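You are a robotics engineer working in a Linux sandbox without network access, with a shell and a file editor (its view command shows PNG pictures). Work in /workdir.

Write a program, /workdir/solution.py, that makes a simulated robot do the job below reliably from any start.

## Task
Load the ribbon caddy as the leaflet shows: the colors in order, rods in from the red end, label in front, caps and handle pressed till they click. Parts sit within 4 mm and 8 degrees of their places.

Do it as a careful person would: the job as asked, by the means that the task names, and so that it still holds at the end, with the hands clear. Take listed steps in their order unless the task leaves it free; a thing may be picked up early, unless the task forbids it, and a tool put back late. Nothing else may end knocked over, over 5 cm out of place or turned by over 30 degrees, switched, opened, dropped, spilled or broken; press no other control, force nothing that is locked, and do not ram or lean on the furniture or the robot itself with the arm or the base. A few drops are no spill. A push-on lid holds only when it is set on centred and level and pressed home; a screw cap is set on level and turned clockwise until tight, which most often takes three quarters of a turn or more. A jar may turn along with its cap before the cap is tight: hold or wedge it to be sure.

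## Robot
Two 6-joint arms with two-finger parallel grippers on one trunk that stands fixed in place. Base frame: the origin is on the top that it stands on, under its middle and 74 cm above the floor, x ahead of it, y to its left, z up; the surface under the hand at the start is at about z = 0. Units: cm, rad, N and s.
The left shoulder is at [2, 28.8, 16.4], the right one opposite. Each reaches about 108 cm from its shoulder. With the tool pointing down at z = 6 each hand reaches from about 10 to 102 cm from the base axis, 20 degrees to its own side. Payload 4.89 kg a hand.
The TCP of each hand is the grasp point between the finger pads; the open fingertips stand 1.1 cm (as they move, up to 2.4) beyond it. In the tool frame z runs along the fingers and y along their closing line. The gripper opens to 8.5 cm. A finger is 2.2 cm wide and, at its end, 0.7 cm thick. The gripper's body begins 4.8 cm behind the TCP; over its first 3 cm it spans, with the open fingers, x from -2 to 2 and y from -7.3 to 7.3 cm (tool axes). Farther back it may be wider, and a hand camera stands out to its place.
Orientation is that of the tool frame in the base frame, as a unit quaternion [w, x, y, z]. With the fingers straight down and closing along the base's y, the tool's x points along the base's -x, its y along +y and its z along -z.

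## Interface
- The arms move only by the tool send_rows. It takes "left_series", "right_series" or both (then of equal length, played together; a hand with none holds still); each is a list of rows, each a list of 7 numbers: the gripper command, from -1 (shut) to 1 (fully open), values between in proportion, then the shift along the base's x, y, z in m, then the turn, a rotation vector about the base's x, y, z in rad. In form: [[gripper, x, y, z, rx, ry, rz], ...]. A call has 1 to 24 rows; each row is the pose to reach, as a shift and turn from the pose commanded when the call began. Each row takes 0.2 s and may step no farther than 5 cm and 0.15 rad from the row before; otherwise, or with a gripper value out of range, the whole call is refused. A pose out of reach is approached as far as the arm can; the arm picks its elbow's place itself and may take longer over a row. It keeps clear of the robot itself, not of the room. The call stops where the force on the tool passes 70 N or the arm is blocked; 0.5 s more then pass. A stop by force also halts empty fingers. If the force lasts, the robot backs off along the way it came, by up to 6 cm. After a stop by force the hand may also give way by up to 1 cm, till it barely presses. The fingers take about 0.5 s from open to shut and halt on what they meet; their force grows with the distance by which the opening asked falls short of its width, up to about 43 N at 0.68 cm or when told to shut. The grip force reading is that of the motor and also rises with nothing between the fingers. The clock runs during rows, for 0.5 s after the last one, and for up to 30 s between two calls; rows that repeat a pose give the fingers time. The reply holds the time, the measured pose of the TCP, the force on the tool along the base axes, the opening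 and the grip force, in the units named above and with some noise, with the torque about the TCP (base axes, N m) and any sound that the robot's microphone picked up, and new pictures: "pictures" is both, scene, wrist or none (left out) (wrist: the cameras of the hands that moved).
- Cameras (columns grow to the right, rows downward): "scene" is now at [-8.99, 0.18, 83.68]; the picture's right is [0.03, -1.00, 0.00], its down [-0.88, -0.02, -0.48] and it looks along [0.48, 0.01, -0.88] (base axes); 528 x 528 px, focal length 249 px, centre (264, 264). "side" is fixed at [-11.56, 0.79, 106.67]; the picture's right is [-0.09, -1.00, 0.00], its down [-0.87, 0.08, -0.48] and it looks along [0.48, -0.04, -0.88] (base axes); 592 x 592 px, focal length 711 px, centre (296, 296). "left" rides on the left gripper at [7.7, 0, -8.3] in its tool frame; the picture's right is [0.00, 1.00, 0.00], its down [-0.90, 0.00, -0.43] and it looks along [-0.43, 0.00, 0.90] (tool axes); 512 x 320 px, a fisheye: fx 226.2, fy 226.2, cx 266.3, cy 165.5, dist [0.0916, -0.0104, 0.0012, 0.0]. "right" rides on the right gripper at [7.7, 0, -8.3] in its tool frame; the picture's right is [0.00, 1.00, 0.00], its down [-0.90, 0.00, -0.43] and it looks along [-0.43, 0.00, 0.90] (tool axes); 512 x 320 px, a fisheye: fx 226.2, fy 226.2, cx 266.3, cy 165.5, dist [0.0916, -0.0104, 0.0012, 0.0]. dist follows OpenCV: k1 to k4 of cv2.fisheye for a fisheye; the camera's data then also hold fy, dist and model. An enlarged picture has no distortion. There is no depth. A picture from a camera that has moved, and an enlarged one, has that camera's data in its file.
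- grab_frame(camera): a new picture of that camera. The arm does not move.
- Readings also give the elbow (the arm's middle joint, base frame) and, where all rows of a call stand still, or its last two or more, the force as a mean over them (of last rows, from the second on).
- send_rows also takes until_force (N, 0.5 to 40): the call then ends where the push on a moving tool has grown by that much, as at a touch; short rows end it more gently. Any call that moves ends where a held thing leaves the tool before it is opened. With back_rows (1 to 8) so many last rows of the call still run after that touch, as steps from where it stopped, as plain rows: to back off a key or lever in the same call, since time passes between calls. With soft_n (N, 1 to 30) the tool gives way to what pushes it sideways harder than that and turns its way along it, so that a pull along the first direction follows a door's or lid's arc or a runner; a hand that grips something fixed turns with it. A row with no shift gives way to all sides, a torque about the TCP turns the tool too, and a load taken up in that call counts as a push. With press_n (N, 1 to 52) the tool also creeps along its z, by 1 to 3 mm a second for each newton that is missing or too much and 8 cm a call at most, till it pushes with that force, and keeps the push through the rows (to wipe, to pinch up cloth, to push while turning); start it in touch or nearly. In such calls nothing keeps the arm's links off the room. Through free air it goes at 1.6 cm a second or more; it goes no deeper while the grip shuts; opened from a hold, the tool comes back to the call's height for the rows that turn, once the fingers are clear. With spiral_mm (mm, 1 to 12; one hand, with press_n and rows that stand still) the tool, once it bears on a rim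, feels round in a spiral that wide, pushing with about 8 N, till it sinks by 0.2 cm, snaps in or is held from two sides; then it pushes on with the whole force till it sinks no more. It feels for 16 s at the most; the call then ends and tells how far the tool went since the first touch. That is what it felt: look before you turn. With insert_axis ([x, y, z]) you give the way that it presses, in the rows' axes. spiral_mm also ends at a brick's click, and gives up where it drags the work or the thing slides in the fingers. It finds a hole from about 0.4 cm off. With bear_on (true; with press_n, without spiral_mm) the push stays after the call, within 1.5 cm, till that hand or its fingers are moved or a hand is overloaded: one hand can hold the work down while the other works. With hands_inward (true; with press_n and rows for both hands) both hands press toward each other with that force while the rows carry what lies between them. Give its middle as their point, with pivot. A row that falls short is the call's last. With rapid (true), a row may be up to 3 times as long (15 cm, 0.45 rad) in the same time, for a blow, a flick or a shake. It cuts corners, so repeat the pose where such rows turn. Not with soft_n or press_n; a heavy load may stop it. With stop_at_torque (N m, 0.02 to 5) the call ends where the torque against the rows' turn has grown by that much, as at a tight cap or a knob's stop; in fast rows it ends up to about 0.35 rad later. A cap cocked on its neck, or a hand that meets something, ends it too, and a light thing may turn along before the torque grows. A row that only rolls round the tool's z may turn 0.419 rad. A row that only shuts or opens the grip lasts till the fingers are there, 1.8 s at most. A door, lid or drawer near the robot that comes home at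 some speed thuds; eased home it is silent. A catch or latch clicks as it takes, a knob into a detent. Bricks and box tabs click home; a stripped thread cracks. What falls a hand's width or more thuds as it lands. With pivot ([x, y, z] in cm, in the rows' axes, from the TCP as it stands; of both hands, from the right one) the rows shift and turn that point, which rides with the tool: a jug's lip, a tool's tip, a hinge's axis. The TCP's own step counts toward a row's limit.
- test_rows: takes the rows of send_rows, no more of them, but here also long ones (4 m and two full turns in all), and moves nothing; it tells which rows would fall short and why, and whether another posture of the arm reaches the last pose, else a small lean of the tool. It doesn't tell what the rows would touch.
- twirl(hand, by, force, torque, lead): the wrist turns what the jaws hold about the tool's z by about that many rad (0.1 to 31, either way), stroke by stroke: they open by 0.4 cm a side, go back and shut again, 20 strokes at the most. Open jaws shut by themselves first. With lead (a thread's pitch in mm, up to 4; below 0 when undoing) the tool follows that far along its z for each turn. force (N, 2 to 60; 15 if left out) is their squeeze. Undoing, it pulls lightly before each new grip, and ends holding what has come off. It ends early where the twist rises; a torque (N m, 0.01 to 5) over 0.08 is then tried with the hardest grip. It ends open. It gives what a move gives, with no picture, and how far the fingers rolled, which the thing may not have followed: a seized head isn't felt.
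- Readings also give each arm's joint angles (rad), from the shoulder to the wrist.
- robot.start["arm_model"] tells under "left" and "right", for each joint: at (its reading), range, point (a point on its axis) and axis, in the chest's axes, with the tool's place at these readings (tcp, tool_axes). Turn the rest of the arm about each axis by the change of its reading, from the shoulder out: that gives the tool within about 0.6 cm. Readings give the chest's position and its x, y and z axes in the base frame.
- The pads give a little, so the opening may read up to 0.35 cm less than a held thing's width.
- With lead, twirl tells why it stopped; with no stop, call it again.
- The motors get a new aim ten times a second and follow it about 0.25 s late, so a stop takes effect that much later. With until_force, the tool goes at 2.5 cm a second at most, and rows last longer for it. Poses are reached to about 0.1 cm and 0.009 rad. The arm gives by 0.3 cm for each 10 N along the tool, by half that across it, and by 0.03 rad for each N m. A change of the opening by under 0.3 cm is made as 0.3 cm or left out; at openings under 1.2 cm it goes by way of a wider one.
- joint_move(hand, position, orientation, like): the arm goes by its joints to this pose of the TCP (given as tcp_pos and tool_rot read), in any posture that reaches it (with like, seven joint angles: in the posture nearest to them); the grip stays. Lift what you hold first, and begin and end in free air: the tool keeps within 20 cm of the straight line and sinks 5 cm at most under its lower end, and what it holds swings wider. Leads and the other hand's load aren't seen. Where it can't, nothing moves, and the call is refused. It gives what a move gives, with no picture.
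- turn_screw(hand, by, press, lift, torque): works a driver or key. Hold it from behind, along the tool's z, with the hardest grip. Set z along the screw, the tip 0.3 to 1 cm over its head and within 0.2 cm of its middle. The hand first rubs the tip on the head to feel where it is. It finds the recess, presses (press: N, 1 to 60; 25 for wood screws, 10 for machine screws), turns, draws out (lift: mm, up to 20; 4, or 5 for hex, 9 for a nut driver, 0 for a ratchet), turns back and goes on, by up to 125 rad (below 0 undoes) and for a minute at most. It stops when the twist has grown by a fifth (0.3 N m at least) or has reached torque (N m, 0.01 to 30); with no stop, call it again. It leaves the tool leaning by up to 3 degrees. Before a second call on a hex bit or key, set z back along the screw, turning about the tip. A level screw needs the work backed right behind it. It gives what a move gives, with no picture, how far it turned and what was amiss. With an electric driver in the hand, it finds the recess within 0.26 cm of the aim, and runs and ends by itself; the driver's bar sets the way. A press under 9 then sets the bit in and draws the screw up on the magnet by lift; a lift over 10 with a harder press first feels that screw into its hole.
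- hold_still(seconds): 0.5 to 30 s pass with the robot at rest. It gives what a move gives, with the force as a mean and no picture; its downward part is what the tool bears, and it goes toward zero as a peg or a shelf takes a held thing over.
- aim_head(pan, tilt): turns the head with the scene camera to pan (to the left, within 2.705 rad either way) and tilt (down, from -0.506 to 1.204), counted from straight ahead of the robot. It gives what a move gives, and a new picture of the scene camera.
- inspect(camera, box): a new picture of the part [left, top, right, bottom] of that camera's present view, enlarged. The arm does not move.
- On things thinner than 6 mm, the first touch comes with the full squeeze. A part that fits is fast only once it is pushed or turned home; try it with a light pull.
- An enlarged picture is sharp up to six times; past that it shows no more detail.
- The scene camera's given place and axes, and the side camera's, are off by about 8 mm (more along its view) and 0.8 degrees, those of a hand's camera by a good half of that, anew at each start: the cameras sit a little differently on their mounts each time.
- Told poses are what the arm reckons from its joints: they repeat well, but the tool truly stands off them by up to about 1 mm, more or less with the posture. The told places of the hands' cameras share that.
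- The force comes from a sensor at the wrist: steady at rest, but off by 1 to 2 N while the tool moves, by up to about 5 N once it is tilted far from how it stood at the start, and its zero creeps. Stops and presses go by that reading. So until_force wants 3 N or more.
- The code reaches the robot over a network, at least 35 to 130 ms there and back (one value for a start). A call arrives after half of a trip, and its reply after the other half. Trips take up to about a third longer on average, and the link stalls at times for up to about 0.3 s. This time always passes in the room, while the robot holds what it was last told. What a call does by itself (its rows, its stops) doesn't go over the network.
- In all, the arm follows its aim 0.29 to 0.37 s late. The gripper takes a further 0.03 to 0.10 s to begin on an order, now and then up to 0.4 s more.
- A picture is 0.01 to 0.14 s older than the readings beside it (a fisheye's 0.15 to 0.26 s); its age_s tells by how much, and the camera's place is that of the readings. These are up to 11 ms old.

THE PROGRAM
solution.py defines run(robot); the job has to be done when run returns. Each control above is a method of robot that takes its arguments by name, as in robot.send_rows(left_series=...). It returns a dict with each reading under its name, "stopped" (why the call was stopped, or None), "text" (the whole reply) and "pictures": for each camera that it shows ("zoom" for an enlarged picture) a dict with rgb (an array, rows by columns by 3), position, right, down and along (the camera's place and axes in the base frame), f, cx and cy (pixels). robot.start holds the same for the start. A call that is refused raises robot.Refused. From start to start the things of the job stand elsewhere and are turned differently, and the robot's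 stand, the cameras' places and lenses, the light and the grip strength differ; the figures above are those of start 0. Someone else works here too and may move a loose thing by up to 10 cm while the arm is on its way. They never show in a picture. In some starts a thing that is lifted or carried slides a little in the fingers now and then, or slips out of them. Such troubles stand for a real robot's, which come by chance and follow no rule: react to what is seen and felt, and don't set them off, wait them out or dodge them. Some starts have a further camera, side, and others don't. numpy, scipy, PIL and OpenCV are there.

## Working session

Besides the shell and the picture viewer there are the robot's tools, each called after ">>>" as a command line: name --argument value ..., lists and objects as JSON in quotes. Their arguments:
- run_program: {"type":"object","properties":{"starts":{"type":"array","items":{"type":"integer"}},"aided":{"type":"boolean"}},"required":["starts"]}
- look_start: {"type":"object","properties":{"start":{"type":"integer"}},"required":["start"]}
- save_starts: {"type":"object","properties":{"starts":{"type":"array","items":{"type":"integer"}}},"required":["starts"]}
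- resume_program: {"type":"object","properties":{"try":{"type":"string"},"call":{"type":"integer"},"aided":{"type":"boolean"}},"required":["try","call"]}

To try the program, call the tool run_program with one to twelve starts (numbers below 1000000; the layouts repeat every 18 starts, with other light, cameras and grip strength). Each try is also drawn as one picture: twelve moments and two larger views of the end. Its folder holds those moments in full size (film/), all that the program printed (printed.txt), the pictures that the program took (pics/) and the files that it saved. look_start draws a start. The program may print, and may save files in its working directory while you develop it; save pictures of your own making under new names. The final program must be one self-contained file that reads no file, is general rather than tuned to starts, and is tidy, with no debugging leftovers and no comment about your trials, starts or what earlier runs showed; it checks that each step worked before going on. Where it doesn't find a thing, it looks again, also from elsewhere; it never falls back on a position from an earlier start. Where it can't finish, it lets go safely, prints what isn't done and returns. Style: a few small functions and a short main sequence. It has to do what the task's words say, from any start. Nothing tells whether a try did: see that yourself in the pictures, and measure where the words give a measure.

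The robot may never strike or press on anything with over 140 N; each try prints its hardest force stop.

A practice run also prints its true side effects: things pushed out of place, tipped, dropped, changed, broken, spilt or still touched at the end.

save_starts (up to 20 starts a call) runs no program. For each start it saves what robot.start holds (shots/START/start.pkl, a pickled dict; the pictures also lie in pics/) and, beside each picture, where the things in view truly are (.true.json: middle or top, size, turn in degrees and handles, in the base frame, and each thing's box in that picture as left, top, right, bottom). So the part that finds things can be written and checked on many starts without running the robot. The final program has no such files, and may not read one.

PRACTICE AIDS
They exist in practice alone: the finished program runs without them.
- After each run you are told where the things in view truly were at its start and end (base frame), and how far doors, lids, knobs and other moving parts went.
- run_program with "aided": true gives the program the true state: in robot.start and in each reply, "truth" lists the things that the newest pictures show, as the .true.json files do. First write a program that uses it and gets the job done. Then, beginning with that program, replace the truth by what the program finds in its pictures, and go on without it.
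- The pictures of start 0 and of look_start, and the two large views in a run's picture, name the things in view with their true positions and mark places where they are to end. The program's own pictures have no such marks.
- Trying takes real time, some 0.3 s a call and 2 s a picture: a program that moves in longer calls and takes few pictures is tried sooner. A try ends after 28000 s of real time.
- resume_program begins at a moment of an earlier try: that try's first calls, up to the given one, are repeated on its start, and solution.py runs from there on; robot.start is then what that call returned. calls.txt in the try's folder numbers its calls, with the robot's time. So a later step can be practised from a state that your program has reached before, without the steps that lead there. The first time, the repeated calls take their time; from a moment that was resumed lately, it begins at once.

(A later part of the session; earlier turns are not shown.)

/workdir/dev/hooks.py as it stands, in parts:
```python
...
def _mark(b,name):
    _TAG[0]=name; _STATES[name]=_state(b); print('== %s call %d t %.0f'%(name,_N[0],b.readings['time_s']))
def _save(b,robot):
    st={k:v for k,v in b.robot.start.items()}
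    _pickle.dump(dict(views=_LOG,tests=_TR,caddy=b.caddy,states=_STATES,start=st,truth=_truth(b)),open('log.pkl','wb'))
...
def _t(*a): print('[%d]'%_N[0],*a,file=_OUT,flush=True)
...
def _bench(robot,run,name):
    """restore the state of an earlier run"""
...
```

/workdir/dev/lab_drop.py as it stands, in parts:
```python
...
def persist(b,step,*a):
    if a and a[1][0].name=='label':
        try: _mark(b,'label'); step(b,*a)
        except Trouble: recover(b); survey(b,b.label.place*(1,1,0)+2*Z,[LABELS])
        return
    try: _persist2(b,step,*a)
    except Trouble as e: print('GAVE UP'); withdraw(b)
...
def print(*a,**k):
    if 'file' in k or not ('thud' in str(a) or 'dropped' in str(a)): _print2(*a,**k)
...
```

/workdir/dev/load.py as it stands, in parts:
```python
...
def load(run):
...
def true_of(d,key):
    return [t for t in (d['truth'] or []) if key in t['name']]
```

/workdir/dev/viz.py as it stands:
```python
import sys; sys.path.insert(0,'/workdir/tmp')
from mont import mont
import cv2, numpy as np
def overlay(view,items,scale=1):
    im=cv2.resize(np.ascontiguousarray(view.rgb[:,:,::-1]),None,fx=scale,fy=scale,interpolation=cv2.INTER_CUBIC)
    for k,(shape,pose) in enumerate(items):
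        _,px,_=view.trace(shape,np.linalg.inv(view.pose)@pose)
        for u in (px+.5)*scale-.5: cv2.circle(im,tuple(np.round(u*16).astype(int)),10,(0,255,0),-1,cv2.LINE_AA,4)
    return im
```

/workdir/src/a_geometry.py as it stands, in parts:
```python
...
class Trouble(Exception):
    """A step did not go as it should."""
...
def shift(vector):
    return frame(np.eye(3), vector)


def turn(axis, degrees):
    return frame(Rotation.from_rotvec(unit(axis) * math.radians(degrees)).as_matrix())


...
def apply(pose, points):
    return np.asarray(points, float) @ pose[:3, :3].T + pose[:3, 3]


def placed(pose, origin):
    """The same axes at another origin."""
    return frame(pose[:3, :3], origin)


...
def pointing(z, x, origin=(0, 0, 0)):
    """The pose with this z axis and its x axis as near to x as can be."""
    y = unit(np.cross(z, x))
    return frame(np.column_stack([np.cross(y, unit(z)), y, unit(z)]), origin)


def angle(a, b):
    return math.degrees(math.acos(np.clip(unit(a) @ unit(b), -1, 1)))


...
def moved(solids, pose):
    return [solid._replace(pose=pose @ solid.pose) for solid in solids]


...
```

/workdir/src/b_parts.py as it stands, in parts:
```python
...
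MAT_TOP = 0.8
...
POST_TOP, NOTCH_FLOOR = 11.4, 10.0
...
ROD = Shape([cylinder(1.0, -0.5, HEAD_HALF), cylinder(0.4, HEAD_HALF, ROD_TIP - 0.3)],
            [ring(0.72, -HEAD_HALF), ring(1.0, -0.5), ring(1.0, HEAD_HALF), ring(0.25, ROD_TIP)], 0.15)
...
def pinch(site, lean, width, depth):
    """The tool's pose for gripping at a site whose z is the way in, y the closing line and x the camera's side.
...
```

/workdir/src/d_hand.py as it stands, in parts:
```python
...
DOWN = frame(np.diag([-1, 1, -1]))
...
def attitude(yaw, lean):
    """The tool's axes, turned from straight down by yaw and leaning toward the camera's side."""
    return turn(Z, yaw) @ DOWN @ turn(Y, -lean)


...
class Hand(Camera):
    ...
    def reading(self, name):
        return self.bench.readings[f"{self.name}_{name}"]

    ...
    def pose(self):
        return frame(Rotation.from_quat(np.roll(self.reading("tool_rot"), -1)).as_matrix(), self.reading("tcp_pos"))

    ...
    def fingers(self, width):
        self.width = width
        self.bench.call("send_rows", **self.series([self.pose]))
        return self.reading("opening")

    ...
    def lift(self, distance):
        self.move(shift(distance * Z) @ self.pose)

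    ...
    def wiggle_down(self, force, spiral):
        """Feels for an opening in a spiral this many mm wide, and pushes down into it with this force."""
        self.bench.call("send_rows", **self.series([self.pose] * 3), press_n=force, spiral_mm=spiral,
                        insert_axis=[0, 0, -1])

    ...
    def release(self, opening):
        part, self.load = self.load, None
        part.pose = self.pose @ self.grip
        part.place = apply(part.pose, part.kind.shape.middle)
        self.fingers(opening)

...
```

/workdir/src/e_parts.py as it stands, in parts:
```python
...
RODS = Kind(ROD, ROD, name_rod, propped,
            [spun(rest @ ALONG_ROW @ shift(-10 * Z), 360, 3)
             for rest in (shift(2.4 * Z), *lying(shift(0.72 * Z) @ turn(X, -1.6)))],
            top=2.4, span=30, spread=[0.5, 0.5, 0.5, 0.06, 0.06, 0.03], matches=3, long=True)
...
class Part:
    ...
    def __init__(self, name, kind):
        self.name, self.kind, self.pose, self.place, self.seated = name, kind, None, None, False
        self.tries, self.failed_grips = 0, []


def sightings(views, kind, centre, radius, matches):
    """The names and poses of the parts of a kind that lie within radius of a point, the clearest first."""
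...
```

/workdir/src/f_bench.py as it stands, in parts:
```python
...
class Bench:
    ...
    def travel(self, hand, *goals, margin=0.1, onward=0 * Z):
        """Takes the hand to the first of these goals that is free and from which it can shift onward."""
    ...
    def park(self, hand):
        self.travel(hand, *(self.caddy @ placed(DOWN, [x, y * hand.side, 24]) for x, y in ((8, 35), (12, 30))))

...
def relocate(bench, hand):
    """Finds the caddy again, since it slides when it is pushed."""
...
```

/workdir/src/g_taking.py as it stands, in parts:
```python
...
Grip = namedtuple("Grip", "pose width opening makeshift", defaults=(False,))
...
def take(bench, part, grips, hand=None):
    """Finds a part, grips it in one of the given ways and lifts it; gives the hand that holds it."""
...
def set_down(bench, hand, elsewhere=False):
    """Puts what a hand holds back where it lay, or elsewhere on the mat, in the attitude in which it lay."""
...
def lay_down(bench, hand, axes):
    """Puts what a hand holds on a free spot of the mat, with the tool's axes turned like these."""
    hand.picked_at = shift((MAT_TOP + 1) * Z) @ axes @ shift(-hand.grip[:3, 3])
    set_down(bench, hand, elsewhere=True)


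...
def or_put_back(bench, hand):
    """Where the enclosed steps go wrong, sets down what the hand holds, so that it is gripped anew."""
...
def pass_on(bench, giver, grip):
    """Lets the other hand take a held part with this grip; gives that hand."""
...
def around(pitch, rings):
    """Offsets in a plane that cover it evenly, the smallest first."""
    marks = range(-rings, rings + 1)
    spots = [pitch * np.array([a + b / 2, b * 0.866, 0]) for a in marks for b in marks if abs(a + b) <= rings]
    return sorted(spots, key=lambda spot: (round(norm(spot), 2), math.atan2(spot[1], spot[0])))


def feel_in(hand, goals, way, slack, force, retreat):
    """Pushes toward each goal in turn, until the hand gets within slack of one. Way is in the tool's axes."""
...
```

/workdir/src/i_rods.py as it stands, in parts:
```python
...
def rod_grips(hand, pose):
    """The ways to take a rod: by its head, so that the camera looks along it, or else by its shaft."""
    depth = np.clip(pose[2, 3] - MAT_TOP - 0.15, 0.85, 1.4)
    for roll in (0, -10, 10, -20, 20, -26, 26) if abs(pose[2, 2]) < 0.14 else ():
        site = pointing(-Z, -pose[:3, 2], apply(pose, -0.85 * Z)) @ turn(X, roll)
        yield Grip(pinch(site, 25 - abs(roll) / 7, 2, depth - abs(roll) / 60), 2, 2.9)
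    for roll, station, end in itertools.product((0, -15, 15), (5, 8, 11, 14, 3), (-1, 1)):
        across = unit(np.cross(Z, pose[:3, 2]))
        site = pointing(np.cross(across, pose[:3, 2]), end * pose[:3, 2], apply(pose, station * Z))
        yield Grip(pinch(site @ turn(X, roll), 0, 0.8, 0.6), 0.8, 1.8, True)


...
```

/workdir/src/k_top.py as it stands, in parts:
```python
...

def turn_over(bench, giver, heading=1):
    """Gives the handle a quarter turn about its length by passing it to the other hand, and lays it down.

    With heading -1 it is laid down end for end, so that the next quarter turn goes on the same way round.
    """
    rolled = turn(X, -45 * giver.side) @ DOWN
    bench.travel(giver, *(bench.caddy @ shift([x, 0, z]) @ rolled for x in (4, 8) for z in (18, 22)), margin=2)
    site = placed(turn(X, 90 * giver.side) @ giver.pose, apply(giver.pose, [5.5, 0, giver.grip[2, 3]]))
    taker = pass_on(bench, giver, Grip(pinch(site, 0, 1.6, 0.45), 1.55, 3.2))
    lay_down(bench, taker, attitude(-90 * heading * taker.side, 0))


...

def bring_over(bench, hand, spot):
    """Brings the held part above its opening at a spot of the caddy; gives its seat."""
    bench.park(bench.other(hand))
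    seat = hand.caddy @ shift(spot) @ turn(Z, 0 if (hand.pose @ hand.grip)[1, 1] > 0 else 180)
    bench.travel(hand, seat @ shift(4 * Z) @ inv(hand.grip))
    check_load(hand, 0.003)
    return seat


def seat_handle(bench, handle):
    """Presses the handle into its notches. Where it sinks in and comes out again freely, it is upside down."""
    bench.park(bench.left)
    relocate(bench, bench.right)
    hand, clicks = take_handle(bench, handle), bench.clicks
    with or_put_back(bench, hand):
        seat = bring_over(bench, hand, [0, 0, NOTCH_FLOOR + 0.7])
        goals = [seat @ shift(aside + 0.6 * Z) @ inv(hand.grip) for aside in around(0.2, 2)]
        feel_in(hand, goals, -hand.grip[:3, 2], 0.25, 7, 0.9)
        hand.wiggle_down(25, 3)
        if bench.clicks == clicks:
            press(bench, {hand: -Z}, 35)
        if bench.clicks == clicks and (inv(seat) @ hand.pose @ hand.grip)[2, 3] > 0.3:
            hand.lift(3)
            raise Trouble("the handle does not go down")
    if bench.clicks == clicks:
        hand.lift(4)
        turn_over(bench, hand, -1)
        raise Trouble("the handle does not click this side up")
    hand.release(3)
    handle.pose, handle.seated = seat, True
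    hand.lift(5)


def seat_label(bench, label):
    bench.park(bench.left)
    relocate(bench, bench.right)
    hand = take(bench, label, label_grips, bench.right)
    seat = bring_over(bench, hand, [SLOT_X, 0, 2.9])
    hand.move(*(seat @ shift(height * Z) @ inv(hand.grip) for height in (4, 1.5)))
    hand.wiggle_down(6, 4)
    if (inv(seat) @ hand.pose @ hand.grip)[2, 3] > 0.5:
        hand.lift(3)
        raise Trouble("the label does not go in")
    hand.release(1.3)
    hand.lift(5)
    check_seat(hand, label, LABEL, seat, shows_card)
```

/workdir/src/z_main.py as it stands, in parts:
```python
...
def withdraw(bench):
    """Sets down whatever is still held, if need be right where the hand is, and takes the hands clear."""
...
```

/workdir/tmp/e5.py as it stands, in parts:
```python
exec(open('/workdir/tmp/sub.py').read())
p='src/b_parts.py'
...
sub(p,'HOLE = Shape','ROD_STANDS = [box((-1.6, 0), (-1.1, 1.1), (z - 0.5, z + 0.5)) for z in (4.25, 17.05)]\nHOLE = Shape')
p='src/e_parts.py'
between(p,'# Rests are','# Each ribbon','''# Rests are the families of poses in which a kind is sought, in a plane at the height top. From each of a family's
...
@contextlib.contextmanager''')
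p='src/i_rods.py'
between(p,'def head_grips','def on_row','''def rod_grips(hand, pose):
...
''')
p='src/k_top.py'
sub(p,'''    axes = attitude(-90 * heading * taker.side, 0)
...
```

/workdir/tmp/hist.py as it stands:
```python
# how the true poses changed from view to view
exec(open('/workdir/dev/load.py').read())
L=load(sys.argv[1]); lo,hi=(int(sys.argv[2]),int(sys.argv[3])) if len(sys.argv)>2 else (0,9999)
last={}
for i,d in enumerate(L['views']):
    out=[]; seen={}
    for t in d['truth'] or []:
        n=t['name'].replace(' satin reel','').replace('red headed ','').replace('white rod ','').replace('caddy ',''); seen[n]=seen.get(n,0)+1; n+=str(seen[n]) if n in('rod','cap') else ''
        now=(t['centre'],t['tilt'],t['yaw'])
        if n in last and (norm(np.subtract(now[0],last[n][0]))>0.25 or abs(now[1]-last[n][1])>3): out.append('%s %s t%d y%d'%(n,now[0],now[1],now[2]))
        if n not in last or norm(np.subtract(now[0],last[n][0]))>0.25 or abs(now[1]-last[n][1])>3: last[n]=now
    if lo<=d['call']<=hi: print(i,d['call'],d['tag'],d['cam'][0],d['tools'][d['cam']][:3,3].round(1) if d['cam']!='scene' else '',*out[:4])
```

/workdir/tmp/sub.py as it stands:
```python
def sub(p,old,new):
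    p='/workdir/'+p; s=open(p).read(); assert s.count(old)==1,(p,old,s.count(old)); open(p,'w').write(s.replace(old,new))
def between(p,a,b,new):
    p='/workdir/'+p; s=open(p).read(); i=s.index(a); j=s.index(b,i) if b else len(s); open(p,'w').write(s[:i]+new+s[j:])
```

>>> run_program --starts '[108,109,110,111,112,113,114,115]' --aided true

```text
start 108: the program ran to its end; ended at 1259 s after 718 calls; force stops 0; side effects: none; picture: runs/042_start108/film.png
truly, at the start (base frame, cm): purple satin reel middle [28.0, -19.7, 1.7], turned -90.0 degrees; blue satin reel middle [29.0, 15.3, 1.7], turned 73.0 degrees; green satin reel middle [30.9, -34.4, 1.7], turned 121.0 degrees; yellow satin reel middle [37.0, 13.8, 1.7], turned -90.0 degrees; black satin reel middle [39.3, -22.6, 1.7], turned 45.0 degrees; white satin reel middle [14.7, 28.5, 1.7], turned 116.0 degrees; pink satin reel middle [40.7, -31.3, 1.7], turned -138.0 degrees; red satin reel middle [36.6, 30.7, 1.4], turned -134.0 degrees; orange satin reel middle [25.4, -26.2, 1.7], turned -87.0 degrees; brown satin reel middle [43.3, 22.6, 1.4], turned -171.0 degrees; red headed rod middle [18.6, -2.9, 2.4], turned -180.0 degrees; red headed rod middle [15.0, -2.9, 2.4], turned -180.0 degrees; caddy label middle [18.0, -20.2, 2.8], turned -90.0 degrees; white rod cap middle [18.0, 12.3, 1.6], turned -90.0 degrees; white rod cap middle [17.0, 17.0, 1.6], turned 149.0 degrees; caddy handle middle [39.7, -2.7, 1.5], turned -90.0 degrees
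truly, at the end (base frame, cm): purple satin reel middle [33.4, 3.7, 4.6], turned -1.0 degrees; blue satin reel middle [33.3, 0.3, 4.6], turned -1.0 degrees; green satin reel middle [33.3, -3.0, 4.6], turned 179.0 degrees; yellow satin reel middle [33.2, -6.3, 4.6], turned 179.0 degrees; black satin reel middle [33.2, -9.5, 4.6], turned -1.0 degrees; white satin reel middle [25.8, 3.7, 4.6], turned -1.0 degrees; pink satin reel middle [25.7, 0.4, 4.6], turned 179.0 degrees; red satin reel middle [25.7, -2.8, 4.6], turned 179.0 degrees; orange satin reel middle [25.6, -6.1, 4.6], turned -1.0 degrees; brown satin reel middle [25.6, -9.4, 4.6], turned 179.0 degrees; red headed rod middle [25.8, -3.1, 4.5], turned 179.0 degrees; red headed rod middle [33.2, -3.2, 4.5], turned 179.0 degrees; caddy label middle [18.8, -15.5, 3.5], turned -90.0 degrees; white rod cap middle [33.4, 7.9, 4.5], turned 179.0 degrees; white rod cap middle [25.9, 8.0, 4.5], turned -1.0 degrees; caddy handle middle [29.5, -2.9, 10.7], turned -91.0 degrees
rod0 [385] let fall rod [-10. -12.  15.]
rod1 [457] Trying again: the right hand missed the rod.
rod1 [485] Trying again: the right hand missed the rod.
label [698] let fall label [-10. -14.  14.]
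clicks 3

start 109: the program ran to its end; ended at 1301 s after 737 calls; force stops 0; side effects: none; picture: runs/042_start109/film.png
truly, at the start (base frame, cm): purple satin reel middle [31.9, -15.1, 1.7], turned -135.0 degrees; blue satin reel middle [34.9, 19.2, 1.7], turned -20.0 degrees; green satin reel middle [24.6, -29.6, 1.7], turned 39.0 degrees; yellow satin reel middle [42.0, 18.8, 1.7], turned -90.0 degrees; black satin reel middle [44.5, -12.8, 1.7], turned -63.0 degrees; white satin reel middle [30.3, 27.1, 1.7], turned -81.0 degrees; pink satin reel middle [17.6, -16.7, 1.5], turned 154.0 degrees; red satin reel middle [25.6, 35.9, 1.4], turned -178.0 degrees; orange satin reel middle [33.5, -29.0, 1.7], turned 101.0 degrees; brown satin reel middle [16.4, 25.9, 1.3], turned 24.0 degrees; red headed rod middle [23.6, 2.1, 2.4], turned -180.0 degrees; red headed rod middle [20.0, 2.1, 2.4], turned -180.0 degrees; caddy label middle [23.0, -15.2, 2.8], turned -90.0 degrees; white rod cap middle [23.0, 17.3, 1.6], turned -90.0 degrees; white rod cap middle [23.0, 21.8, 1.6], turned -90.0 degrees; caddy handle middle [44.7, 2.3, 1.5], turned -90.0 degrees
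truly, at the end (base frame, cm): purple satin reel middle [38.1, 8.8, 4.6], turned -180.0 degrees; blue satin reel middle [38.1, 5.5, 4.6], turned 0.0 degrees; green satin reel middle [38.2, 2.2, 4.6], turned 0.0 degrees; yellow satin reel middle [38.2, -1.0, 4.6], turned -180.0 degrees; black satin reel middle [38.2, -4.4, 4.6], turned 0.0 degrees; white satin reel middle [30.5, 8.7, 4.6], turned -180.0 degrees; pink satin reel middle [30.5, 5.5, 4.6], turned 0.0 degrees; red satin reel middle [30.6, 2.2, 4.6], turned 0.0 degrees; orange satin reel middle [30.6, -1.2, 4.6], turned -180.0 degrees; brown satin reel middle [30.6, -4.4, 4.6], turned -180.0 degrees; red headed rod middle [38.1, 2.0, 4.5], turned -180.0 degrees; red headed rod middle [30.6, 2.0, 4.5], turned -180.0 degrees; caddy label middle [27.3, 2.1, 3.8], turned -90.0 degrees; white rod cap middle [38.0, 13.0, 4.5], turned -180.0 degrees; white rod cap middle [30.6, 13.0, 4.5], turned -180.0 degrees; caddy handle middle [34.4, 2.2, 10.7], turned -90.0 degrees
rod0 [387] let fall rod [ -8. -16.  15.]
cap0 [509] let fall cap [-7. 18.  6.]
handle [647] let fall handle [  9. -14.  10.]
label [717] let fall label [-8.  0. 12.]
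clicks 3

start 110: the program ran to its end; ended at 1641 s after 978 calls; force stops 0; side effects: none; picture: runs/042_start110/film.png
truly, at the start (base frame, cm): purple satin reel middle [33.0, -14.7, 1.7], turned -90.0 degrees; blue satin reel middle [33.3, 24.0, 1.7], turned -70.0 degrees; green satin reel middle [18.0, -29.0, 1.6], turned -160.0 degrees; yellow satin reel middle [42.0, 18.8, 1.7], turned -90.0 degrees; black satin reel middle [43.7, -14.4, 1.7], turned 44.0 degrees; white satin reel middle [29.0, 36.3, 1.3], turned 109.0 degrees; pink satin reel middle [17.8, -19.8, 1.5], turned 62.0 degrees; red satin reel middle [46.2, 29.3, 1.7], turned -30.0 degrees; orange satin reel middle [45.2, -28.4, 1.7], turned 56.0 degrees; brown satin reel middle [19.8, 35.2, 1.5], turned -54.0 degrees; red headed rod middle [23.6, 2.1, 2.4], turned -180.0 degrees; red headed rod middle [20.0, 2.1, 2.4], turned -180.0 degrees; caddy label middle [23.0, -15.2, 2.8], turned -90.0 degrees; white rod cap middle [23.0, 17.3, 1.6], turned -90.0 degrees; white rod cap middle [23.0, 21.8, 1.6], turned -90.0 degrees; caddy handle middle [44.7, 2.3, 1.5], turned -90.0 degrees
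truly, at the end (base frame, cm): purple satin reel middle [38.4, 9.1, 4.6], turned 4.0 degrees; blue satin reel middle [38.7, 5.9, 4.6], turned 4.0 degrees; green satin reel middle [38.9, 2.6, 4.6], turned 4.0 degrees; yellow satin reel middle [39.1, -0.7, 4.6], turned -176.0 degrees; black satin reel middle [39.4, -4.0, 4.6], turned 4.0 degrees; white satin reel middle [30.8, 8.6, 4.6], turned -176.0 degrees; pink satin reel middle [31.1, 5.3, 4.6], turned 4.0 degrees; red satin reel middle [31.3, 2.0, 4.6], turned 4.0 degrees; orange satin reel middle [31.6, -1.2, 4.6], turned 4.0 degrees; brown satin reel middle [31.8, -4.5, 4.6], turned -176.0 degrees; red headed rod middle [31.4, 1.8, 4.5], turned -176.0 degrees; red headed rod middle [39.0, 2.4, 4.5], turned -176.0 degrees; caddy label middle [26.6, -0.1, 2.5], turned -87.0 degrees; white rod cap middle [38.1, 13.4, 4.5], turned -176.0 degrees; white rod cap middle [30.6, 12.8, 4.5], turned -176.0 degrees; caddy handle middle [43.8, -21.5, 1.6], turned -105.0 degrees
rod0 [414] let fall rod [ -8. -16.  15.]
cap0 [538] let fall cap [-7. 18.  6.]
handle [679] let fall handle [  9. -14.  10.]
handle [769] Trying again: the left hand met something on its way to the handle.
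handle [793]   [793] stopped stopped in row 3 (right hand): it sank and bears again, or is held from two sides; the commanded pose is now the measured one
handle [820] Trying again: the left hand met something on its way to the handle.
handle [844]   [844] stopped stopped in row 3 (right hand): it sank and bears again, or is held from two sides; the commanded pose is now the measured one
handle [873] Trying again: the left hand missed the handle.
handle [897] Trying again: the left hand missed the handle.
handle [921] Trying again: the left hand missed the handle.
handle [931] GAVE UP
label [958] let fall label [-8. -2.  7.]
clicks 2

start 111: the program ran to its end; ended at 1545 s after 926 calls; force stops 0; side effects: none; picture: runs/042_start111/film.png
truly, at the start (base frame, cm): purple satin reel middle [30.8, -14.4, 1.7], turned -2.0 degrees; blue satin reel middle [33.0, 19.3, 1.7], turned -90.0 degrees; green satin reel middle [16.8, -30.3, 1.4], turned -117.0 degrees; yellow satin reel middle [42.0, 18.8, 1.7], turned -90.0 degrees; black satin reel middle [40.7, -16.7, 1.7], turned -63.0 degrees; white satin reel middle [16.6, 26.9, 1.4], turned -84.0 degrees; pink satin reel middle [19.0, -21.7, 1.7], turned 4.0 degrees; red satin reel middle [36.6, 30.1, 1.7], turned -33.0 degrees; orange satin reel middle [29.7, -28.0, 1.7], turned -44.0 degrees; brown satin reel middle [26.6, 30.8, 1.7], turned -5.0 degrees; red headed rod middle [23.6, 2.1, 2.4], turned -180.0 degrees; red headed rod middle [20.0, 2.1, 2.4], turned -180.0 degrees; caddy label middle [23.0, -15.2, 2.8], turned -90.0 degrees; white rod cap middle [23.0, 17.3, 1.6], turned -90.0 degrees; white rod cap middle [23.0, 21.8, 1.6], turned -90.0 degrees; caddy handle middle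 [44.7, 2.3, 1.5], turned -90.0 degrees
truly, at the end (base frame, cm): purple satin reel middle [38.6, 8.0, 4.6], turned -1.0 degrees; blue satin reel middle [38.5, 4.7, 4.6], turned 179.0 degrees; green satin reel middle [38.4, 1.4, 4.6], turned 179.0 degrees; yellow satin reel middle [38.3, -1.9, 4.6], turned 179.0 degrees; black satin reel middle [38.3, -5.2, 4.6], turned -1.0 degrees; white satin reel middle [31.0, 8.2, 4.6], turned -1.0 degrees; pink satin reel middle [30.9, 4.8, 4.6], turned 179.0 degrees; red satin reel middle [30.8, 1.6, 4.6], turned -1.0 degrees; orange satin reel middle [30.7, -1.7, 4.6], turned -1.0 degrees; brown satin reel middle [30.7, -4.9, 4.6], turned -1.0 degrees; red headed rod middle [38.4, 1.1, 4.5], turned 179.0 degrees; red headed rod middle [30.9, 1.4, 4.5], turned 179.0 degrees; caddy label middle [23.9, -10.6, 3.5], turned -90.0 degrees; white rod cap middle [31.2, 12.4, 4.5], turned 179.0 degrees; white rod cap middle [38.7, 12.2, 4.5], turned 179.0 degrees; caddy handle middle [41.7, -14.4, 1.5], turned -109.0 degrees
cap0 [470] let fall cap [ 1. 14.  7.]
handle [601] let fall handle [  9. -17.  10.]
handle [670] Trying again: the left hand met something on its way to the handle.
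handle [694]   [694] stopped stopped in row 3 (right hand): it sank and bears again, or is held from two sides; the commanded pose is now the measured one
handle [721] Trying again: the left hand met something on its way to the handle.
handle [745]   [745] stopped stopped in row 3 (right hand): it sank and bears again, or is held from two sides; the commanded pose is now the measured one
handle [770] Trying again: the left hand met something on its way to the handle.
handle [794]   [794] stopped stopped in row 3 (right hand): it sank and bears again, or is held from two sides; the commanded pose is now the measured one
handle [818] Trying again: the left hand met something on its way to the handle.
handle [842]   [842] stopped stopped in row 3 (right hand): it sank and bears again, or is held from two sides; the commanded pose is now the measured one
handle [869] Trying again: the left hand met something on its way to the handle.
handle [879] GAVE UP
label [906] let fall label [-10. -13.  14.]
clicks 2

start 112: the program ran to its end; ended at 1241 s after 768 calls; force stops 0; side effects: none; picture: runs/042_start112/film.png
truly, at the start (base frame, cm): purple satin reel middle [26.0, -14.3, 1.7], turned -177.0 degrees; blue satin reel middle [25.4, 19.1, 1.7], turned 23.0 degrees; green satin reel middle [15.3, -26.2, 1.7], turned 45.0 degrees; yellow satin reel middle [33.6, 19.0, 1.7], turned -55.0 degrees; black satin reel middle [35.9, -18.1, 1.7], turned 33.0 degrees; white satin reel middle [33.8, 28.8, 1.7], turned -98.0 degrees; pink satin reel middle [41.1, -26.7, 1.7], turned 91.0 degrees; red satin reel middle [41.6, 34.5, 1.5], turned -101.0 degrees; orange satin reel middle [23.7, -22.9, 1.7], turned -48.0 degrees; brown satin reel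 middle [16.0, 33.8, 1.7], turned 14.0 degrees; red headed rod middle [18.6, 2.1, 2.4], turned -180.0 degrees; red headed rod middle [15.0, 2.1, 2.4], turned -180.0 degrees; caddy label middle [18.0, -15.2, 2.8], turned -90.0 degrees; white rod cap middle [18.0, 17.3, 1.6], turned -90.0 degrees; white rod cap middle [16.4, 23.3, 1.6], turned -172.0 degrees; caddy handle middle [39.7, 2.3, 1.5], turned -90.0 degrees
truly, at the end (base frame, cm): purple satin reel middle [33.3, 8.8, 4.6], turned -180.0 degrees; blue satin reel middle [33.3, 5.5, 4.6], turned 0.0 degrees; green satin reel middle [33.3, 2.3, 4.6], turned -180.0 degrees; yellow satin reel middle [33.3, -1.1, 4.6], turned 0.0 degrees; black satin reel middle [33.3, -4.3, 4.6], turned 0.0 degrees; white satin reel middle [25.7, 8.9, 4.6], turned -180.0 degrees; pink satin reel middle [25.7, 5.5, 4.6], turned -180.0 degrees; red satin reel middle [25.7, 2.2, 4.6], turned -180.0 degrees; orange satin reel middle [25.7, -1.1, 4.6], turned 0.0 degrees; brown satin reel middle [25.7, -4.4, 4.6], turned -180.0 degrees; red headed rod middle [25.7, 2.0, 4.5], turned 0.0 degrees; red headed rod middle [33.4, 2.0, 4.5], turned -180.0 degrees; caddy label middle [21.2, 0.3, 4.1], turned -90.0 degrees; white rod cap middle [25.7, 13.0, 4.5], turned -180.0 degrees; white rod cap middle [33.3, 13.1, 4.5], turned -180.0 degrees; caddy handle middle [29.5, 2.3, 10.7], turned -90.0 degrees
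rod0 [425] let fall rod [ -7. -17.  15.]
cap0 [558] let fall cap [-11.  15.   7.]
handle [685] let fall handle [  9. -24.  15.]
handle [728]   [728] stopped stopped in row 3 (right hand): it sank and bears again, or is held from two sides; the commanded pose is now the measured one
label [748] let fall label [-8. -2. 14.]
clicks 3

start 113: the program ran to its end; ended at 1231 s after 720 calls; force stops 0; side effects: none; picture: runs/042_start113/film.png
truly, at the start (base frame, cm): purple satin reel middle [31.9, -16.3, 1.7], turned 87.0 degrees; blue satin reel middle [33.0, 19.3, 1.7], turned -90.0 degrees; green satin reel middle [17.8, -20.1, 1.5], turned -31.0 degrees; yellow satin reel middle [42.0, 18.8, 1.7], turned -90.0 degrees; black satin reel middle [39.8, -16.4, 1.7], turned -68.0 degrees; white satin reel middle [32.5, 29.3, 1.7], turned -90.0 degrees; pink satin reel middle [48.1, -29.2, 1.4], turned 125.0 degrees; red satin reel middle [47.2, 34.3, 1.5], turned 125.0 degrees; orange satin reel middle [30.5, -29.5, 1.7], turned -76.0 degrees; brown satin reel middle [23.5, 28.8, 1.7], turned -90.0 degrees; red headed rod middle [23.6, 2.1, 2.4], turned -180.0 degrees; red headed rod middle [20.0, 2.1, 2.4], turned -180.0 degrees; caddy label middle [23.0, -15.2, 2.8], turned -90.0 degrees; white rod cap middle [23.0, 17.3, 1.6], turned -90.0 degrees; white rod cap middle [23.0, 21.8, 1.6], turned -90.0 degrees; caddy handle middle [44.7, 2.3, 1.5], turned -90.0 degrees
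truly, at the end (base frame, cm): purple satin reel middle [38.3, 9.0, 4.6], turned -180.0 degrees; blue satin reel middle [38.3, 5.7, 4.6], turned -180.0 degrees; green satin reel middle [38.3, 2.4, 4.6], turned -180.0 degrees; yellow satin reel middle [38.3, -0.9, 4.6], turned -180.0 degrees; black satin reel middle [38.3, -4.2, 4.6], turned 0.0 degrees; white satin reel middle [30.7, 9.1, 4.6], turned -180.0 degrees; pink satin reel middle [30.7, 5.7, 4.6], turned -180.0 degrees; red satin reel middle [30.7, 2.4, 4.6], turned -180.0 degrees; orange satin reel middle [30.7, -1.0, 4.6], turned 0.0 degrees; brown satin reel middle [30.7, -4.2, 4.6], turned 0.0 degrees; red headed rod middle [38.3, 2.2, 4.5], turned 180.0 degrees; red headed rod middle [30.8, 2.2, 4.5], turned -180.0 degrees; caddy label middle [26.4, 0.4, 4.1], turned -90.0 degrees; white rod cap middle [38.3, 13.2, 4.5], turned 180.0 degrees; white rod cap middle [30.8, 13.2, 4.5], turned 0.0 degrees; caddy handle middle [34.5, 2.4, 10.7], turned -90.0 degrees
rod1 [429] let fall rod [ -7. -27.  11.]
cap0 [514] let fall cap [ 0. 15.  7.]
handle [680]   [680] stopped stopped in row 3 (right hand): it sank and bears again, or is held from two sides; the commanded pose is now the measured one
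label [700] let fall label [-8. -2. 14.]
clicks 3

start 114: the program ran to its end; ended at 1308 s after 727 calls; force stops 0; side effects: none; picture: runs/042_start114/film.png
truly, at the start (base frame, cm): purple satin reel middle [31.5, -8.6, 1.7], turned 94.0 degrees; blue satin reel middle [31.2, 31.5, 1.7], turned 147.0 degrees; green satin reel middle [17.2, -15.3, 1.4], turned 79.0 degrees; yellow satin reel middle [42.0, 28.8, 1.7], turned -90.0 degrees; black satin reel middle [42.7, -6.7, 1.7], turned -109.0 degrees; white satin reel middle [31.0, 41.1, 1.7], turned 65.0 degrees; pink satin reel middle [46.0, -15.1, 1.7], turned 169.0 degrees; red satin reel middle [41.6, 37.2, 1.7], turned -143.0 degrees; orange satin reel middle [31.4, -20.1, 1.6], turned 93.0 degrees; brown satin reel middle [19.9, 41.8, 1.7], turned -176.0 degrees; red headed rod middle [23.6, 12.1, 2.4], turned -180.0 degrees; red headed rod middle [20.0, 12.1, 2.4], turned -180.0 degrees; caddy label middle [23.0, -5.2, 2.8], turned -90.0 degrees; white rod cap middle [24.5, 28.5, 1.6], turned 57.0 degrees; white rod cap middle [24.7, 33.3, 1.6], turned -150.0 degrees; caddy handle middle [44.7, 12.3, 1.5], turned -90.0 degrees
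truly, at the end (base frame, cm): purple satin reel middle [37.5, 18.7, 4.6], turned -178.0 degrees; blue satin reel middle [37.7, 15.4, 4.6], turned -178.0 degrees; green satin reel middle [37.8, 12.2, 4.6], turned -178.0 degrees; yellow satin reel middle [37.9, 8.9, 4.6], turned -178.0 degrees; black satin reel middle [38.1, 5.6, 4.6], turned -178.0 degrees; white satin reel middle [29.9, 18.4, 4.6], turned 2.0 degrees; pink satin reel middle [30.1, 15.1, 4.6], turned -178.0 degrees; red satin reel middle [30.2, 11.8, 4.6], turned -178.0 degrees; orange satin reel middle [30.3, 8.5, 4.6], turned -178.0 degrees; brown satin reel middle [30.5, 5.2, 4.6], turned 2.0 degrees; red headed rod middle [37.8, 11.9, 4.5], turned -178.0 degrees; red headed rod middle [30.3, 11.6, 4.5], turned -178.0 degrees; caddy label middle [21.1, -5.2, 1.8], turned -90.0 degrees; white rod cap middle [29.8, 22.6, 4.5], turned 2.0 degrees; white rod cap middle [37.3, 22.9, 4.5], turned -178.0 degrees; caddy handle middle [34.0, 12.0, 10.7], turned -88.0 degrees
brown reel [219] Trying again: there is no free way to grip the brown reel.
rod1 [434] let fall rod [ -5. -30.  11.]
handle [614] let fall handle [  5. -13.  15.]
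label [707] let fall label [-12. -17.   9.]
clicks 3

start 115: the program ran to its end; ended at 1489 s after 852 calls; force stops 0; side effects: none; picture: runs/042_start115/film.png
truly, at the start (base frame, cm): purple satin reel middle [33.0, -14.7, 1.7], turned -90.0 degrees; blue satin reel middle [33.0, 19.3, 1.7], turned -90.0 degrees; green satin reel middle [17.9, -26.0, 1.6], turned -68.0 degrees; yellow satin reel middle [42.1, 20.5, 1.7], turned -93.0 degrees; black satin reel middle [43.8, -17.1, 1.7], turned -115.0 degrees; white satin reel middle [31.6, 35.2, 1.5], turned -64.0 degrees; pink satin reel middle [42.9, -31.5, 1.4], turned -26.0 degrees; red satin reel middle [41.4, 31.9, 1.7], turned 105.0 degrees; orange satin reel middle [27.7, -26.6, 1.7], turned 132.0 degrees; brown satin reel middle [20.8, 27.3, 1.7], turned -169.0 degrees; red headed rod middle [23.6, 2.1, 2.4], turned -180.0 degrees; red headed rod middle [20.0, 2.1, 2.4], turned -180.0 degrees; caddy label middle [23.0, -15.2, 2.8], turned -90.0 degrees; white rod cap middle [24.0, 16.5, 1.6], turned 88.0 degrees; white rod cap middle [24.4, 21.6, 1.6], turned -26.0 degrees; caddy handle middle [44.7, 2.3, 1.5], turned -90.0 degrees
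truly, at the end (base frame, cm): purple satin reel middle [38.2, 8.3, 4.6], turned -3.0 degrees; blue satin reel middle [38.1, 5.0, 4.6], turned 177.0 degrees; green satin reel middle [37.9, 1.7, 4.6], turned 177.0 degrees; yellow satin reel middle [37.7, -1.5, 4.6], turned 177.0 degrees; black satin reel middle [37.6, -4.8, 4.6], turned 177.0 degrees; white satin reel middle [30.6, 8.7, 4.6], turned -3.0 degrees; pink satin reel middle [30.5, 5.4, 4.6], turned -3.0 degrees; red satin reel middle [30.3, 2.2, 4.6], turned 177.0 degrees; orange satin reel middle [30.1, -1.2, 4.6], turned 177.0 degrees; brown satin reel middle [30.0, -4.4, 4.6], turned -3.0 degrees; red headed rod middle [37.8, 1.5, 4.5], turned 177.0 degrees; red headed rod middle [30.4, 1.9, 4.5], turned 177.0 degrees; caddy label middle [23.0, -15.1, 2.8], turned -91.0 degrees; white rod cap middle [30.9, 12.9, 4.5], turned 177.0 degrees; white rod cap middle [38.4, 12.5, 4.5], turned 177.0 degrees; caddy handle middle [34.1, 2.0, 10.7], turned -93.0 degrees
yellow reel [116] Trying again: the left hand missed the yellow reel.
rod0 [406] let fall rod [  1. -29.  15.]
cap0 [578] let fall cap [ 2. 14. 11.]
cap1 [677]   [677] stopped stopped in row 10 (left hand): the held thing left the tool; the commanded pose is now the measured one
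cap1 [678] Trying again: the left hand was stopped: stopped in row 10 (left hand): the held thing left the tool; the commanded pose is now the measured one.
handle [747] let fall handle [10. -2. 10.]
label [834]   [834] stopped stopped in row 3 (right hand): the held thing left the tool; the commanded pose is now the measured one
clicks 3
```

```bash
cd /workdir; sed -n '/== handle/,/== label/p' runs/042_start111/trace.txt | cut -c1-130 | head -42; python3 tmp/hist.py 042_start111 590 730 | cut -c1-150 | grep handle; sed -n '/^\[85[0-9]\]/,/^\[900\]/p' runs/042_start110/trace.txt | cut -c1-110 | head -14; for r in 108 109 110 111 112 113 114; do python3 - $r <<'E'
import pickle,sys
L=pickle.load(open('/workdir/runs/042_start%s/log.pkl'%sys.argv[1],'rb'))
print([(t['centre'],t['tilt'],t['yaw']) for t in L['views'][-1]['truth'] if 'label' in t['name']],L['caddy'][:2,3].round(1))
E
done
```

```text
[578] == handle call 578 t 988
[583] caddy 0.80 [ 0.01 -0.02 -0.  ] 0.05
[595] push right take left 0.01 F [-0.2 -0.2  2.5]
[597] shut right 1.64 42.1
[599] shut right 1.64 41.7
[601] let fall handle [  9. -17.  10.]
[604] shut right 0.0 33.8
[612] caddy 0.80 [-0.    0.01  0.  ] -0.00
[619] caddy 0.80 [ 0.01 -0.01 -0.  ] -0.01
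[631] push right take left 0.08 F [-1.3  0.7  1.6]
[633] shut right 1.6 41.5
[635] shut right 1.6 41.4
[640] load right moved [-0.01  0.01  0.11] [ 0.02  1.51 -0.2 ] at [0.06 0.01 2.3 ]
[642] push right feel_in left -0.06 F [0.2 0.6 1.1]
[669] push left pass_on left 0.96 F [0.7 3.4 1.8]
[670] Trying again: the left hand met something on its way to the handle.
[671] shut right 1.6 41.7
[678] caddy 0.35 [-0.21  0.4  -0.  ] -0.34
[678] caddy 0.72 [0.01 0.   0.  ] 0.01
[685] caddy 0.71 [ 0.02  0.03 -0.  ] 0.02
[686] shut right 1.56 42.2
[691] load right moved [ 0.07  0.01 -0.66] [ 0.01  6.02 -0.13] at [0.13 0.02 1.64]
[693] push right feel_in left 0.02 F [-0.1  1.2  1.3]
[694]   [694] stopped stopped in row 3 (right hand): it sank and bears again, or is held from two sides; the commanded pose is now
[720] push left pass_on left 1.03 F [1.2 4.3 1.6]
[721] Trying again: the left hand met something on its way to the handle.
[722] shut right 1.56 41.5
[729] caddy 0.71 [ 0.03 -0.05  0.  ] -0.14
[736] caddy 0.71 [-0.03  0.   -0.  ] -0.01
[737] shut right 1.56 41.3
[742] load right moved [-0.07  0.   -0.91] [ 0.02  7.25 -0.06] at [0.06 0.03 0.73]
[744] push right feel_in left 0.03 F [1.  0.7 0.9]
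[745]   [745] stopped stopped in row 3 (right hand): it sank and bears again, or is held from two sides; the commanded pose is now
[769] push left pass_on left 1.01 F [0.  3.6 1.4]
[770] Trying again: the left hand met something on its way to the handle.
[771] shut right 1.56 42.4
[778] caddy 0.71 [ 0.25 -0.13  0.  ] -0.29
[785] caddy 0.70 [ 0.01 -0.03 -0.  ] 0.01
[786] shut right 1.56 42.0
[791] load right moved [-0.1  -0.04 -0.88] [ 0.01  8.08 -0.16] at [-0.04 -0.02 -0.16]
[793] push right feel_in left -0.06 F [-0.5  0.6  0.4]
[794]   [794] stopped stopped in row 3 (right hand): it sank and bears again, or is held from two sides; the commanded pose is now
108 612 regard r [35.9  2.2 23. ] handle [41.4, -14.5, 1.5] t180 y-108
113 640 check_load r [34.5  2.3 17. ] handle [34.5, 2.3, 15.0] t180 y-90
115 685 regard r [35.7  1.6 23. ] handle [35.6, 1.6, 22.0] t178 y-180
116 691 check_load r [34.4  1.7 17.1] handle [34.4, 1.7, 16.1] t178 y-90
117 729 regard r [35.6  1.7 23. ] handle [35.6, 1.7, 22.7] t175 y180
[([18.8, -15.5, 3.5], 27, -90.0)] [29.5 -3. ]
[([27.3, 2.1, 3.8], 27, -90.0)] [34.3  2.2]
[([26.6, -0.1, 2.5], 0, -87.0)] [35.   2.3]
[([23.9, -10.6, 3.5], 28, -90.0)] [34.6  1.4]
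[([21.2, 0.3, 4.1], 0, -90.0)] [29.5  2.2]
[([26.4, 0.4, 4.1], 0, -90.0)] [34.6  2.5]
[([21.1, -5.2, 1.8], 121, -90.0)] [34.1 11.9]
```

```bash
cd /workdir; sed -n '/^\[44[0-9]\]/,/^\[52[0-9]\]/p' runs/042_start108/trace.txt | cut -c1-110 | head -24; python3 tmp/hist.py 042_start108 380 530 | cut -c1-150 | grep " rod"; for r in 108 109 112 113 114 115; do sed -n '/== handle/,/== label/p' runs/042_start$r/trace.txt | grep -A8 'load right' | tail -6 | cut -c1-90 | grep -v "== label"; echo; done
```

```text
[441] caddy 0.78 [0.03 0.01 0.  ] 0.10
[453] push right take left 0.27 F [-1.7 -0.9  1.7]
[455] shut right 0.0 25.0
[457] Trying again: the right hand missed the rod.
[464] caddy 0.78 [-0.03 -0.01  0.  ] -0.02
[469] caddy 0.78 [0.03 0.03 0.  ] -0.01
[481] push right take left 0.19 F [-1.8 -1.   1.1]
[483] shut right 0.0 24.7
[485] Trying again: the right hand missed the rod.
[492] caddy 0.78 [-0.01 -0.01  0.  ] 0.04
[497] caddy 0.78 [ 0.01 -0.01  0.  ] -0.03
[509] push right take left 0.12 F [ 0.6  0.3 -0.1]
[511] shut right 0.78 34.2
[515] push right set_down left 0.35 F [ 0.6 -0.1  0.6]
[529] push right take left -0.00 F [-0.2 -0.9 -0.4]
78 397 regard r [30.9 -2.8 23. ] rod1 [20.5, -4.8, 1.5] t92 y-5
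83 423 sight_rod r [ 33.3 -37.7   5.2] rod2 [33.4, -25.9, 3.4] t90 y179
84 429 sight_tip l [33.3  9.6  5.5] rod2 [33.2, -5.9, 4.5] t91 y179
87 438 check_seat r [ 33.4 -16.8  11.2] rod2 [33.2, -3.1, 4.5] t90 y-180
102 520 regard r [ 39.2 -26.7  24.8] rod1 [38.7, -26.6, 1.2] t90 y0
[667] load right moved [-0.02  0.    0.06] [ 0.13  1.69 -0.16] at [-0.04  0.    1.98]
[669] push right feel_in left 0.00 F [ 0.2  0.2 -0.3]
[677]   [677] sound [('heard', 'snap')]

[686] load right moved [0.01 0.04 0.02] [ 0.01  0.94 -0.01] at [-0.01  0.04  1.98]
[688] push right feel_in left -0.02 F [-0.3  0.3 -0.6]
[696]   [696] sound [('heard', 'snap')]

[725] load right moved [ 0.05  0.01 -0.08] [ 0.01  0.62 -0.03] at [0.08 0.01 1.96]
[727] push right feel_in left -0.05 F [0.2 0.5 0.2]
[728]   [728] sound [('heard', 'snap')]
[728]   [728] stopped stopped in row 3 (right hand): it sank and bears again, or is held f

[677] load right moved [ 0.02 -0.04  0.07] [ 0.01 -0.54  0.11] at [ 0.07 -0.04  1.96]
[679] push right feel_in left 0.01 F [0.2 0.  0. ]
[680]   [680] sound [('heard', 'snap')]
[680]   [680] stopped stopped in row 3 (right hand): it sank and bears again, or is held f

[675] load right moved [ 0.02 -0.07 -0.05] [ 0.11  0.23 -0.08] at [ 0.07 -0.07  2.  ]
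[677] push right feel_in left -0.01 F [-1.   0.3 -0.4]
[686]   [686] sound [('heard', 'snap')]

[807] load right moved [-0.04  0.02  0.13] [ 0.18  1.84 -0.15] at [-0.01  0.02  2.01]
[809] push right feel_in left 0.01 F [ 0.1 -0.7 -0.2]
[817]   [817] sound [('heard', 'snap')]
```

```bash
cd /workdir; grep -n -m3 "^ *6\(69\|70\|71\)\b" runs/042_start108/calls.txt | cut -c1-420; grep -c . runs/042_start108/calls.txt; grep "spiral" runs/042_start1{08,09,12,13,14,15}/calls.txt | cut -c1-330 | head; python3 - <<'E'
exec(open('/workdir/dev/load.py').read())
L=load('042_start108'); V=L['views']
for i,d in enumerate(V):
    if 440<d['call']<510 and d['tag']=='regard' and d['point'][2]<2.5 and V[i+1]['tag']=='survey':
        print(i,d['call'],[(t['centre'],t['tilt'],t['yaw']) for t in true_of(d,'headed')][0],[(apply(P,ROD.middle).round(2),P[:3,2].round(3)) for n,P in sightings([d['view'],V[i+1]['view']],RODS,d['point'],12,3)])
    if 440<d['call']<510 and d['tag']=='examine': print('   ex',d['tools']['right'][:3,3].round(1),d['tools']['right'][:3,2].round(2))
E
```

```text
669:669 1173.0 s send_rows
670:670 1190.6 s send_rows
671:671 1191.7 s send_rows
718
89 444 ([20.5, -4.8, 1.5], 92, -5.0) [(array([20.52, -4.94,  1.62]), array([ 0.035,  0.999, -0.03 ]))]
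   ex [ 23.8 -19.2   9.7] [-0.39  0.38 -0.84]
94 472 ([20.3, -4.8, 1.5], 92, -5.0) [(array([20.34, -4.92,  1.61]), array([ 0.058,  0.998, -0.029]))]
   ex [ 22.4 -19.4   9.9] [-0.3   0.4  -0.87]
99 500 ([20.3, -4.8, 1.5], 92, -5.0) [(array([20.29, -4.88,  1.55]), array([ 0.037,  0.999, -0.021]))]
   ex [ 17.7 -12.   10.2] [ 0.26 -0.03 -0.96]
```

```bash
cd /workdir; cat > tmp/e6.py <<'E'
exec(open('/workdir/tmp/sub.py').read())
p='src/i_rods.py'
between(p,'    depth = np.clip(pose[2, 3]','    for roll, station','''    depth = np.clip(pose[2, 3] - MAT_TOP - 0.15, 0.85, 1.4)
    rolls = (0, -10, 10, -20, 20, -26, 26) if depth > 1.2 else (0, -10, 10)
    for roll in rolls if abs(pose[2, 2]) < 0.14 else ():
        site = pointing(-Z, -pose[:3, 2], apply(pose, -0.85 * Z)) @ turn(X, roll)
        yield Grip(pinch(site, 25 - abs(roll) / 7, 2, depth - abs(roll) / 60), 2, 2.9)
''')
p='src/k_top.py'
between(p,'def turn_over','def bring_over','''def turn_over(bench, giver, heading):
    """Gives the handle a quarter turn about its length by passing it to the other hand, and lays it down.

    With heading -1 it is laid down end for end, so that the next quarter turn goes on the same way round.
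    """
    rolled = turn(X, -45 * giver.side) @ DOWN
    bench.travel(giver, *(bench.caddy @ shift([x, 0, z]) @ rolled for x in (4, 8) for z in (18, 22)), margin=2)
    site = placed(turn(X, 90 * giver.side) @ giver.pose, apply(giver.pose, [5.5, 0, giver.grip[2, 3]]))
    taker = pass_on(bench, giver, Grip(pinch(site, 0, 1.6, 0.45), 1.55, 3.2))
    lay_down(bench, taker, attitude(-90 * heading * taker.side, 0))


def take_handle(bench, handle):
    """Takes the upright handle from straight above. Where it can't be had so, it is first turned or moved."""
    for _ in range(5):
        hand = take(bench, handle, handle_grips)
        on_its_side = hand.fingers(0) < 1.5
        if on_its_side or handle.upside_down:
            turn_over(bench, hand, 1 if on_its_side else -1)
            handle.upside_down = False
        elif angle(hand.picked_at[:3, 2], -Z) > 3 or abs(hand.grip[0, 3]) > 1:
            set_down(bench, hand, elsewhere=True)
        else:
            hand.grip = pointing(-Z, Y, hand.grip[:3, 3])
            return hand
    raise Trouble("the handle does not lie right")


''')
between(p,'def seat_handle','def seat_label','''def seat_handle(bench, handle):
    """Presses the handle into its notches. Where it goes down without a click, it is upside down."""
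    bench.park(bench.left)
    relocate(bench, bench.right)
    hand, clicks = take_handle(bench, handle), bench.clicks
    with or_put_back(bench, hand):
        seat = bring_over(bench, hand, [0, 0, NOTCH_FLOOR + 0.7])
        goals = [seat @ shift(aside + 0.6 * Z) @ inv(hand.grip) for aside in around(0.2, 2)]
        feel_in(hand, goals, -hand.grip[:3, 2], 0.25, 7, 0.9)
        press(bench, {hand: -Z}, 22)
        if bench.clicks == clicks:
            hand.wiggle_down(22, 3)
        if bench.clicks == clicks:
            press(bench, {hand: -Z}, 32)
        if bench.clicks == clicks:
            handle.upside_down = (inv(seat) @ hand.pose @ hand.grip)[2, 3] < 0.2
            hand.lift(4)
            raise Trouble("the handle does not click")
    hand.release(3)
    handle.pose, handle.seated = seat, True
    hand.lift(5)


''')
sub('src/e_parts.py','self.tries, self.failed_grips = 0, []','self.tries, self.failed_grips, self.upside_down = 0, [], False')
E
python3 tmp/e6.py; cat > dev/lab1.py <<'E'

_pr=press
def press(b,ways,limit):
    h=next(iter(ways)); z=h.pose[2,3]; _pr(b,ways,limit); _t('press',limit,'dz %.2f'%(h.pose[2,3]-z),'z %.2f'%(h.pose@h.grip)[2,3],h.reading('moment'))
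def run(robot):
    b=_bench(robot,_RUN,'handle'); _B[0]=b
    try:
        if _DROPPED: b.handle.place=np.array(_DROPPED)
        persist(b,seat_one,seat_handle,[b.handle]); withdraw(b)
    finally: _mark(b,'end'); _save(b,robot)
E
echo "_RUN='042_start111'; _DROPPED=[41.4,-14.5,1.5]" > dev/par.py; ./build.sh dev/lab1.py dev/par.py
```

```text
(no output)
```

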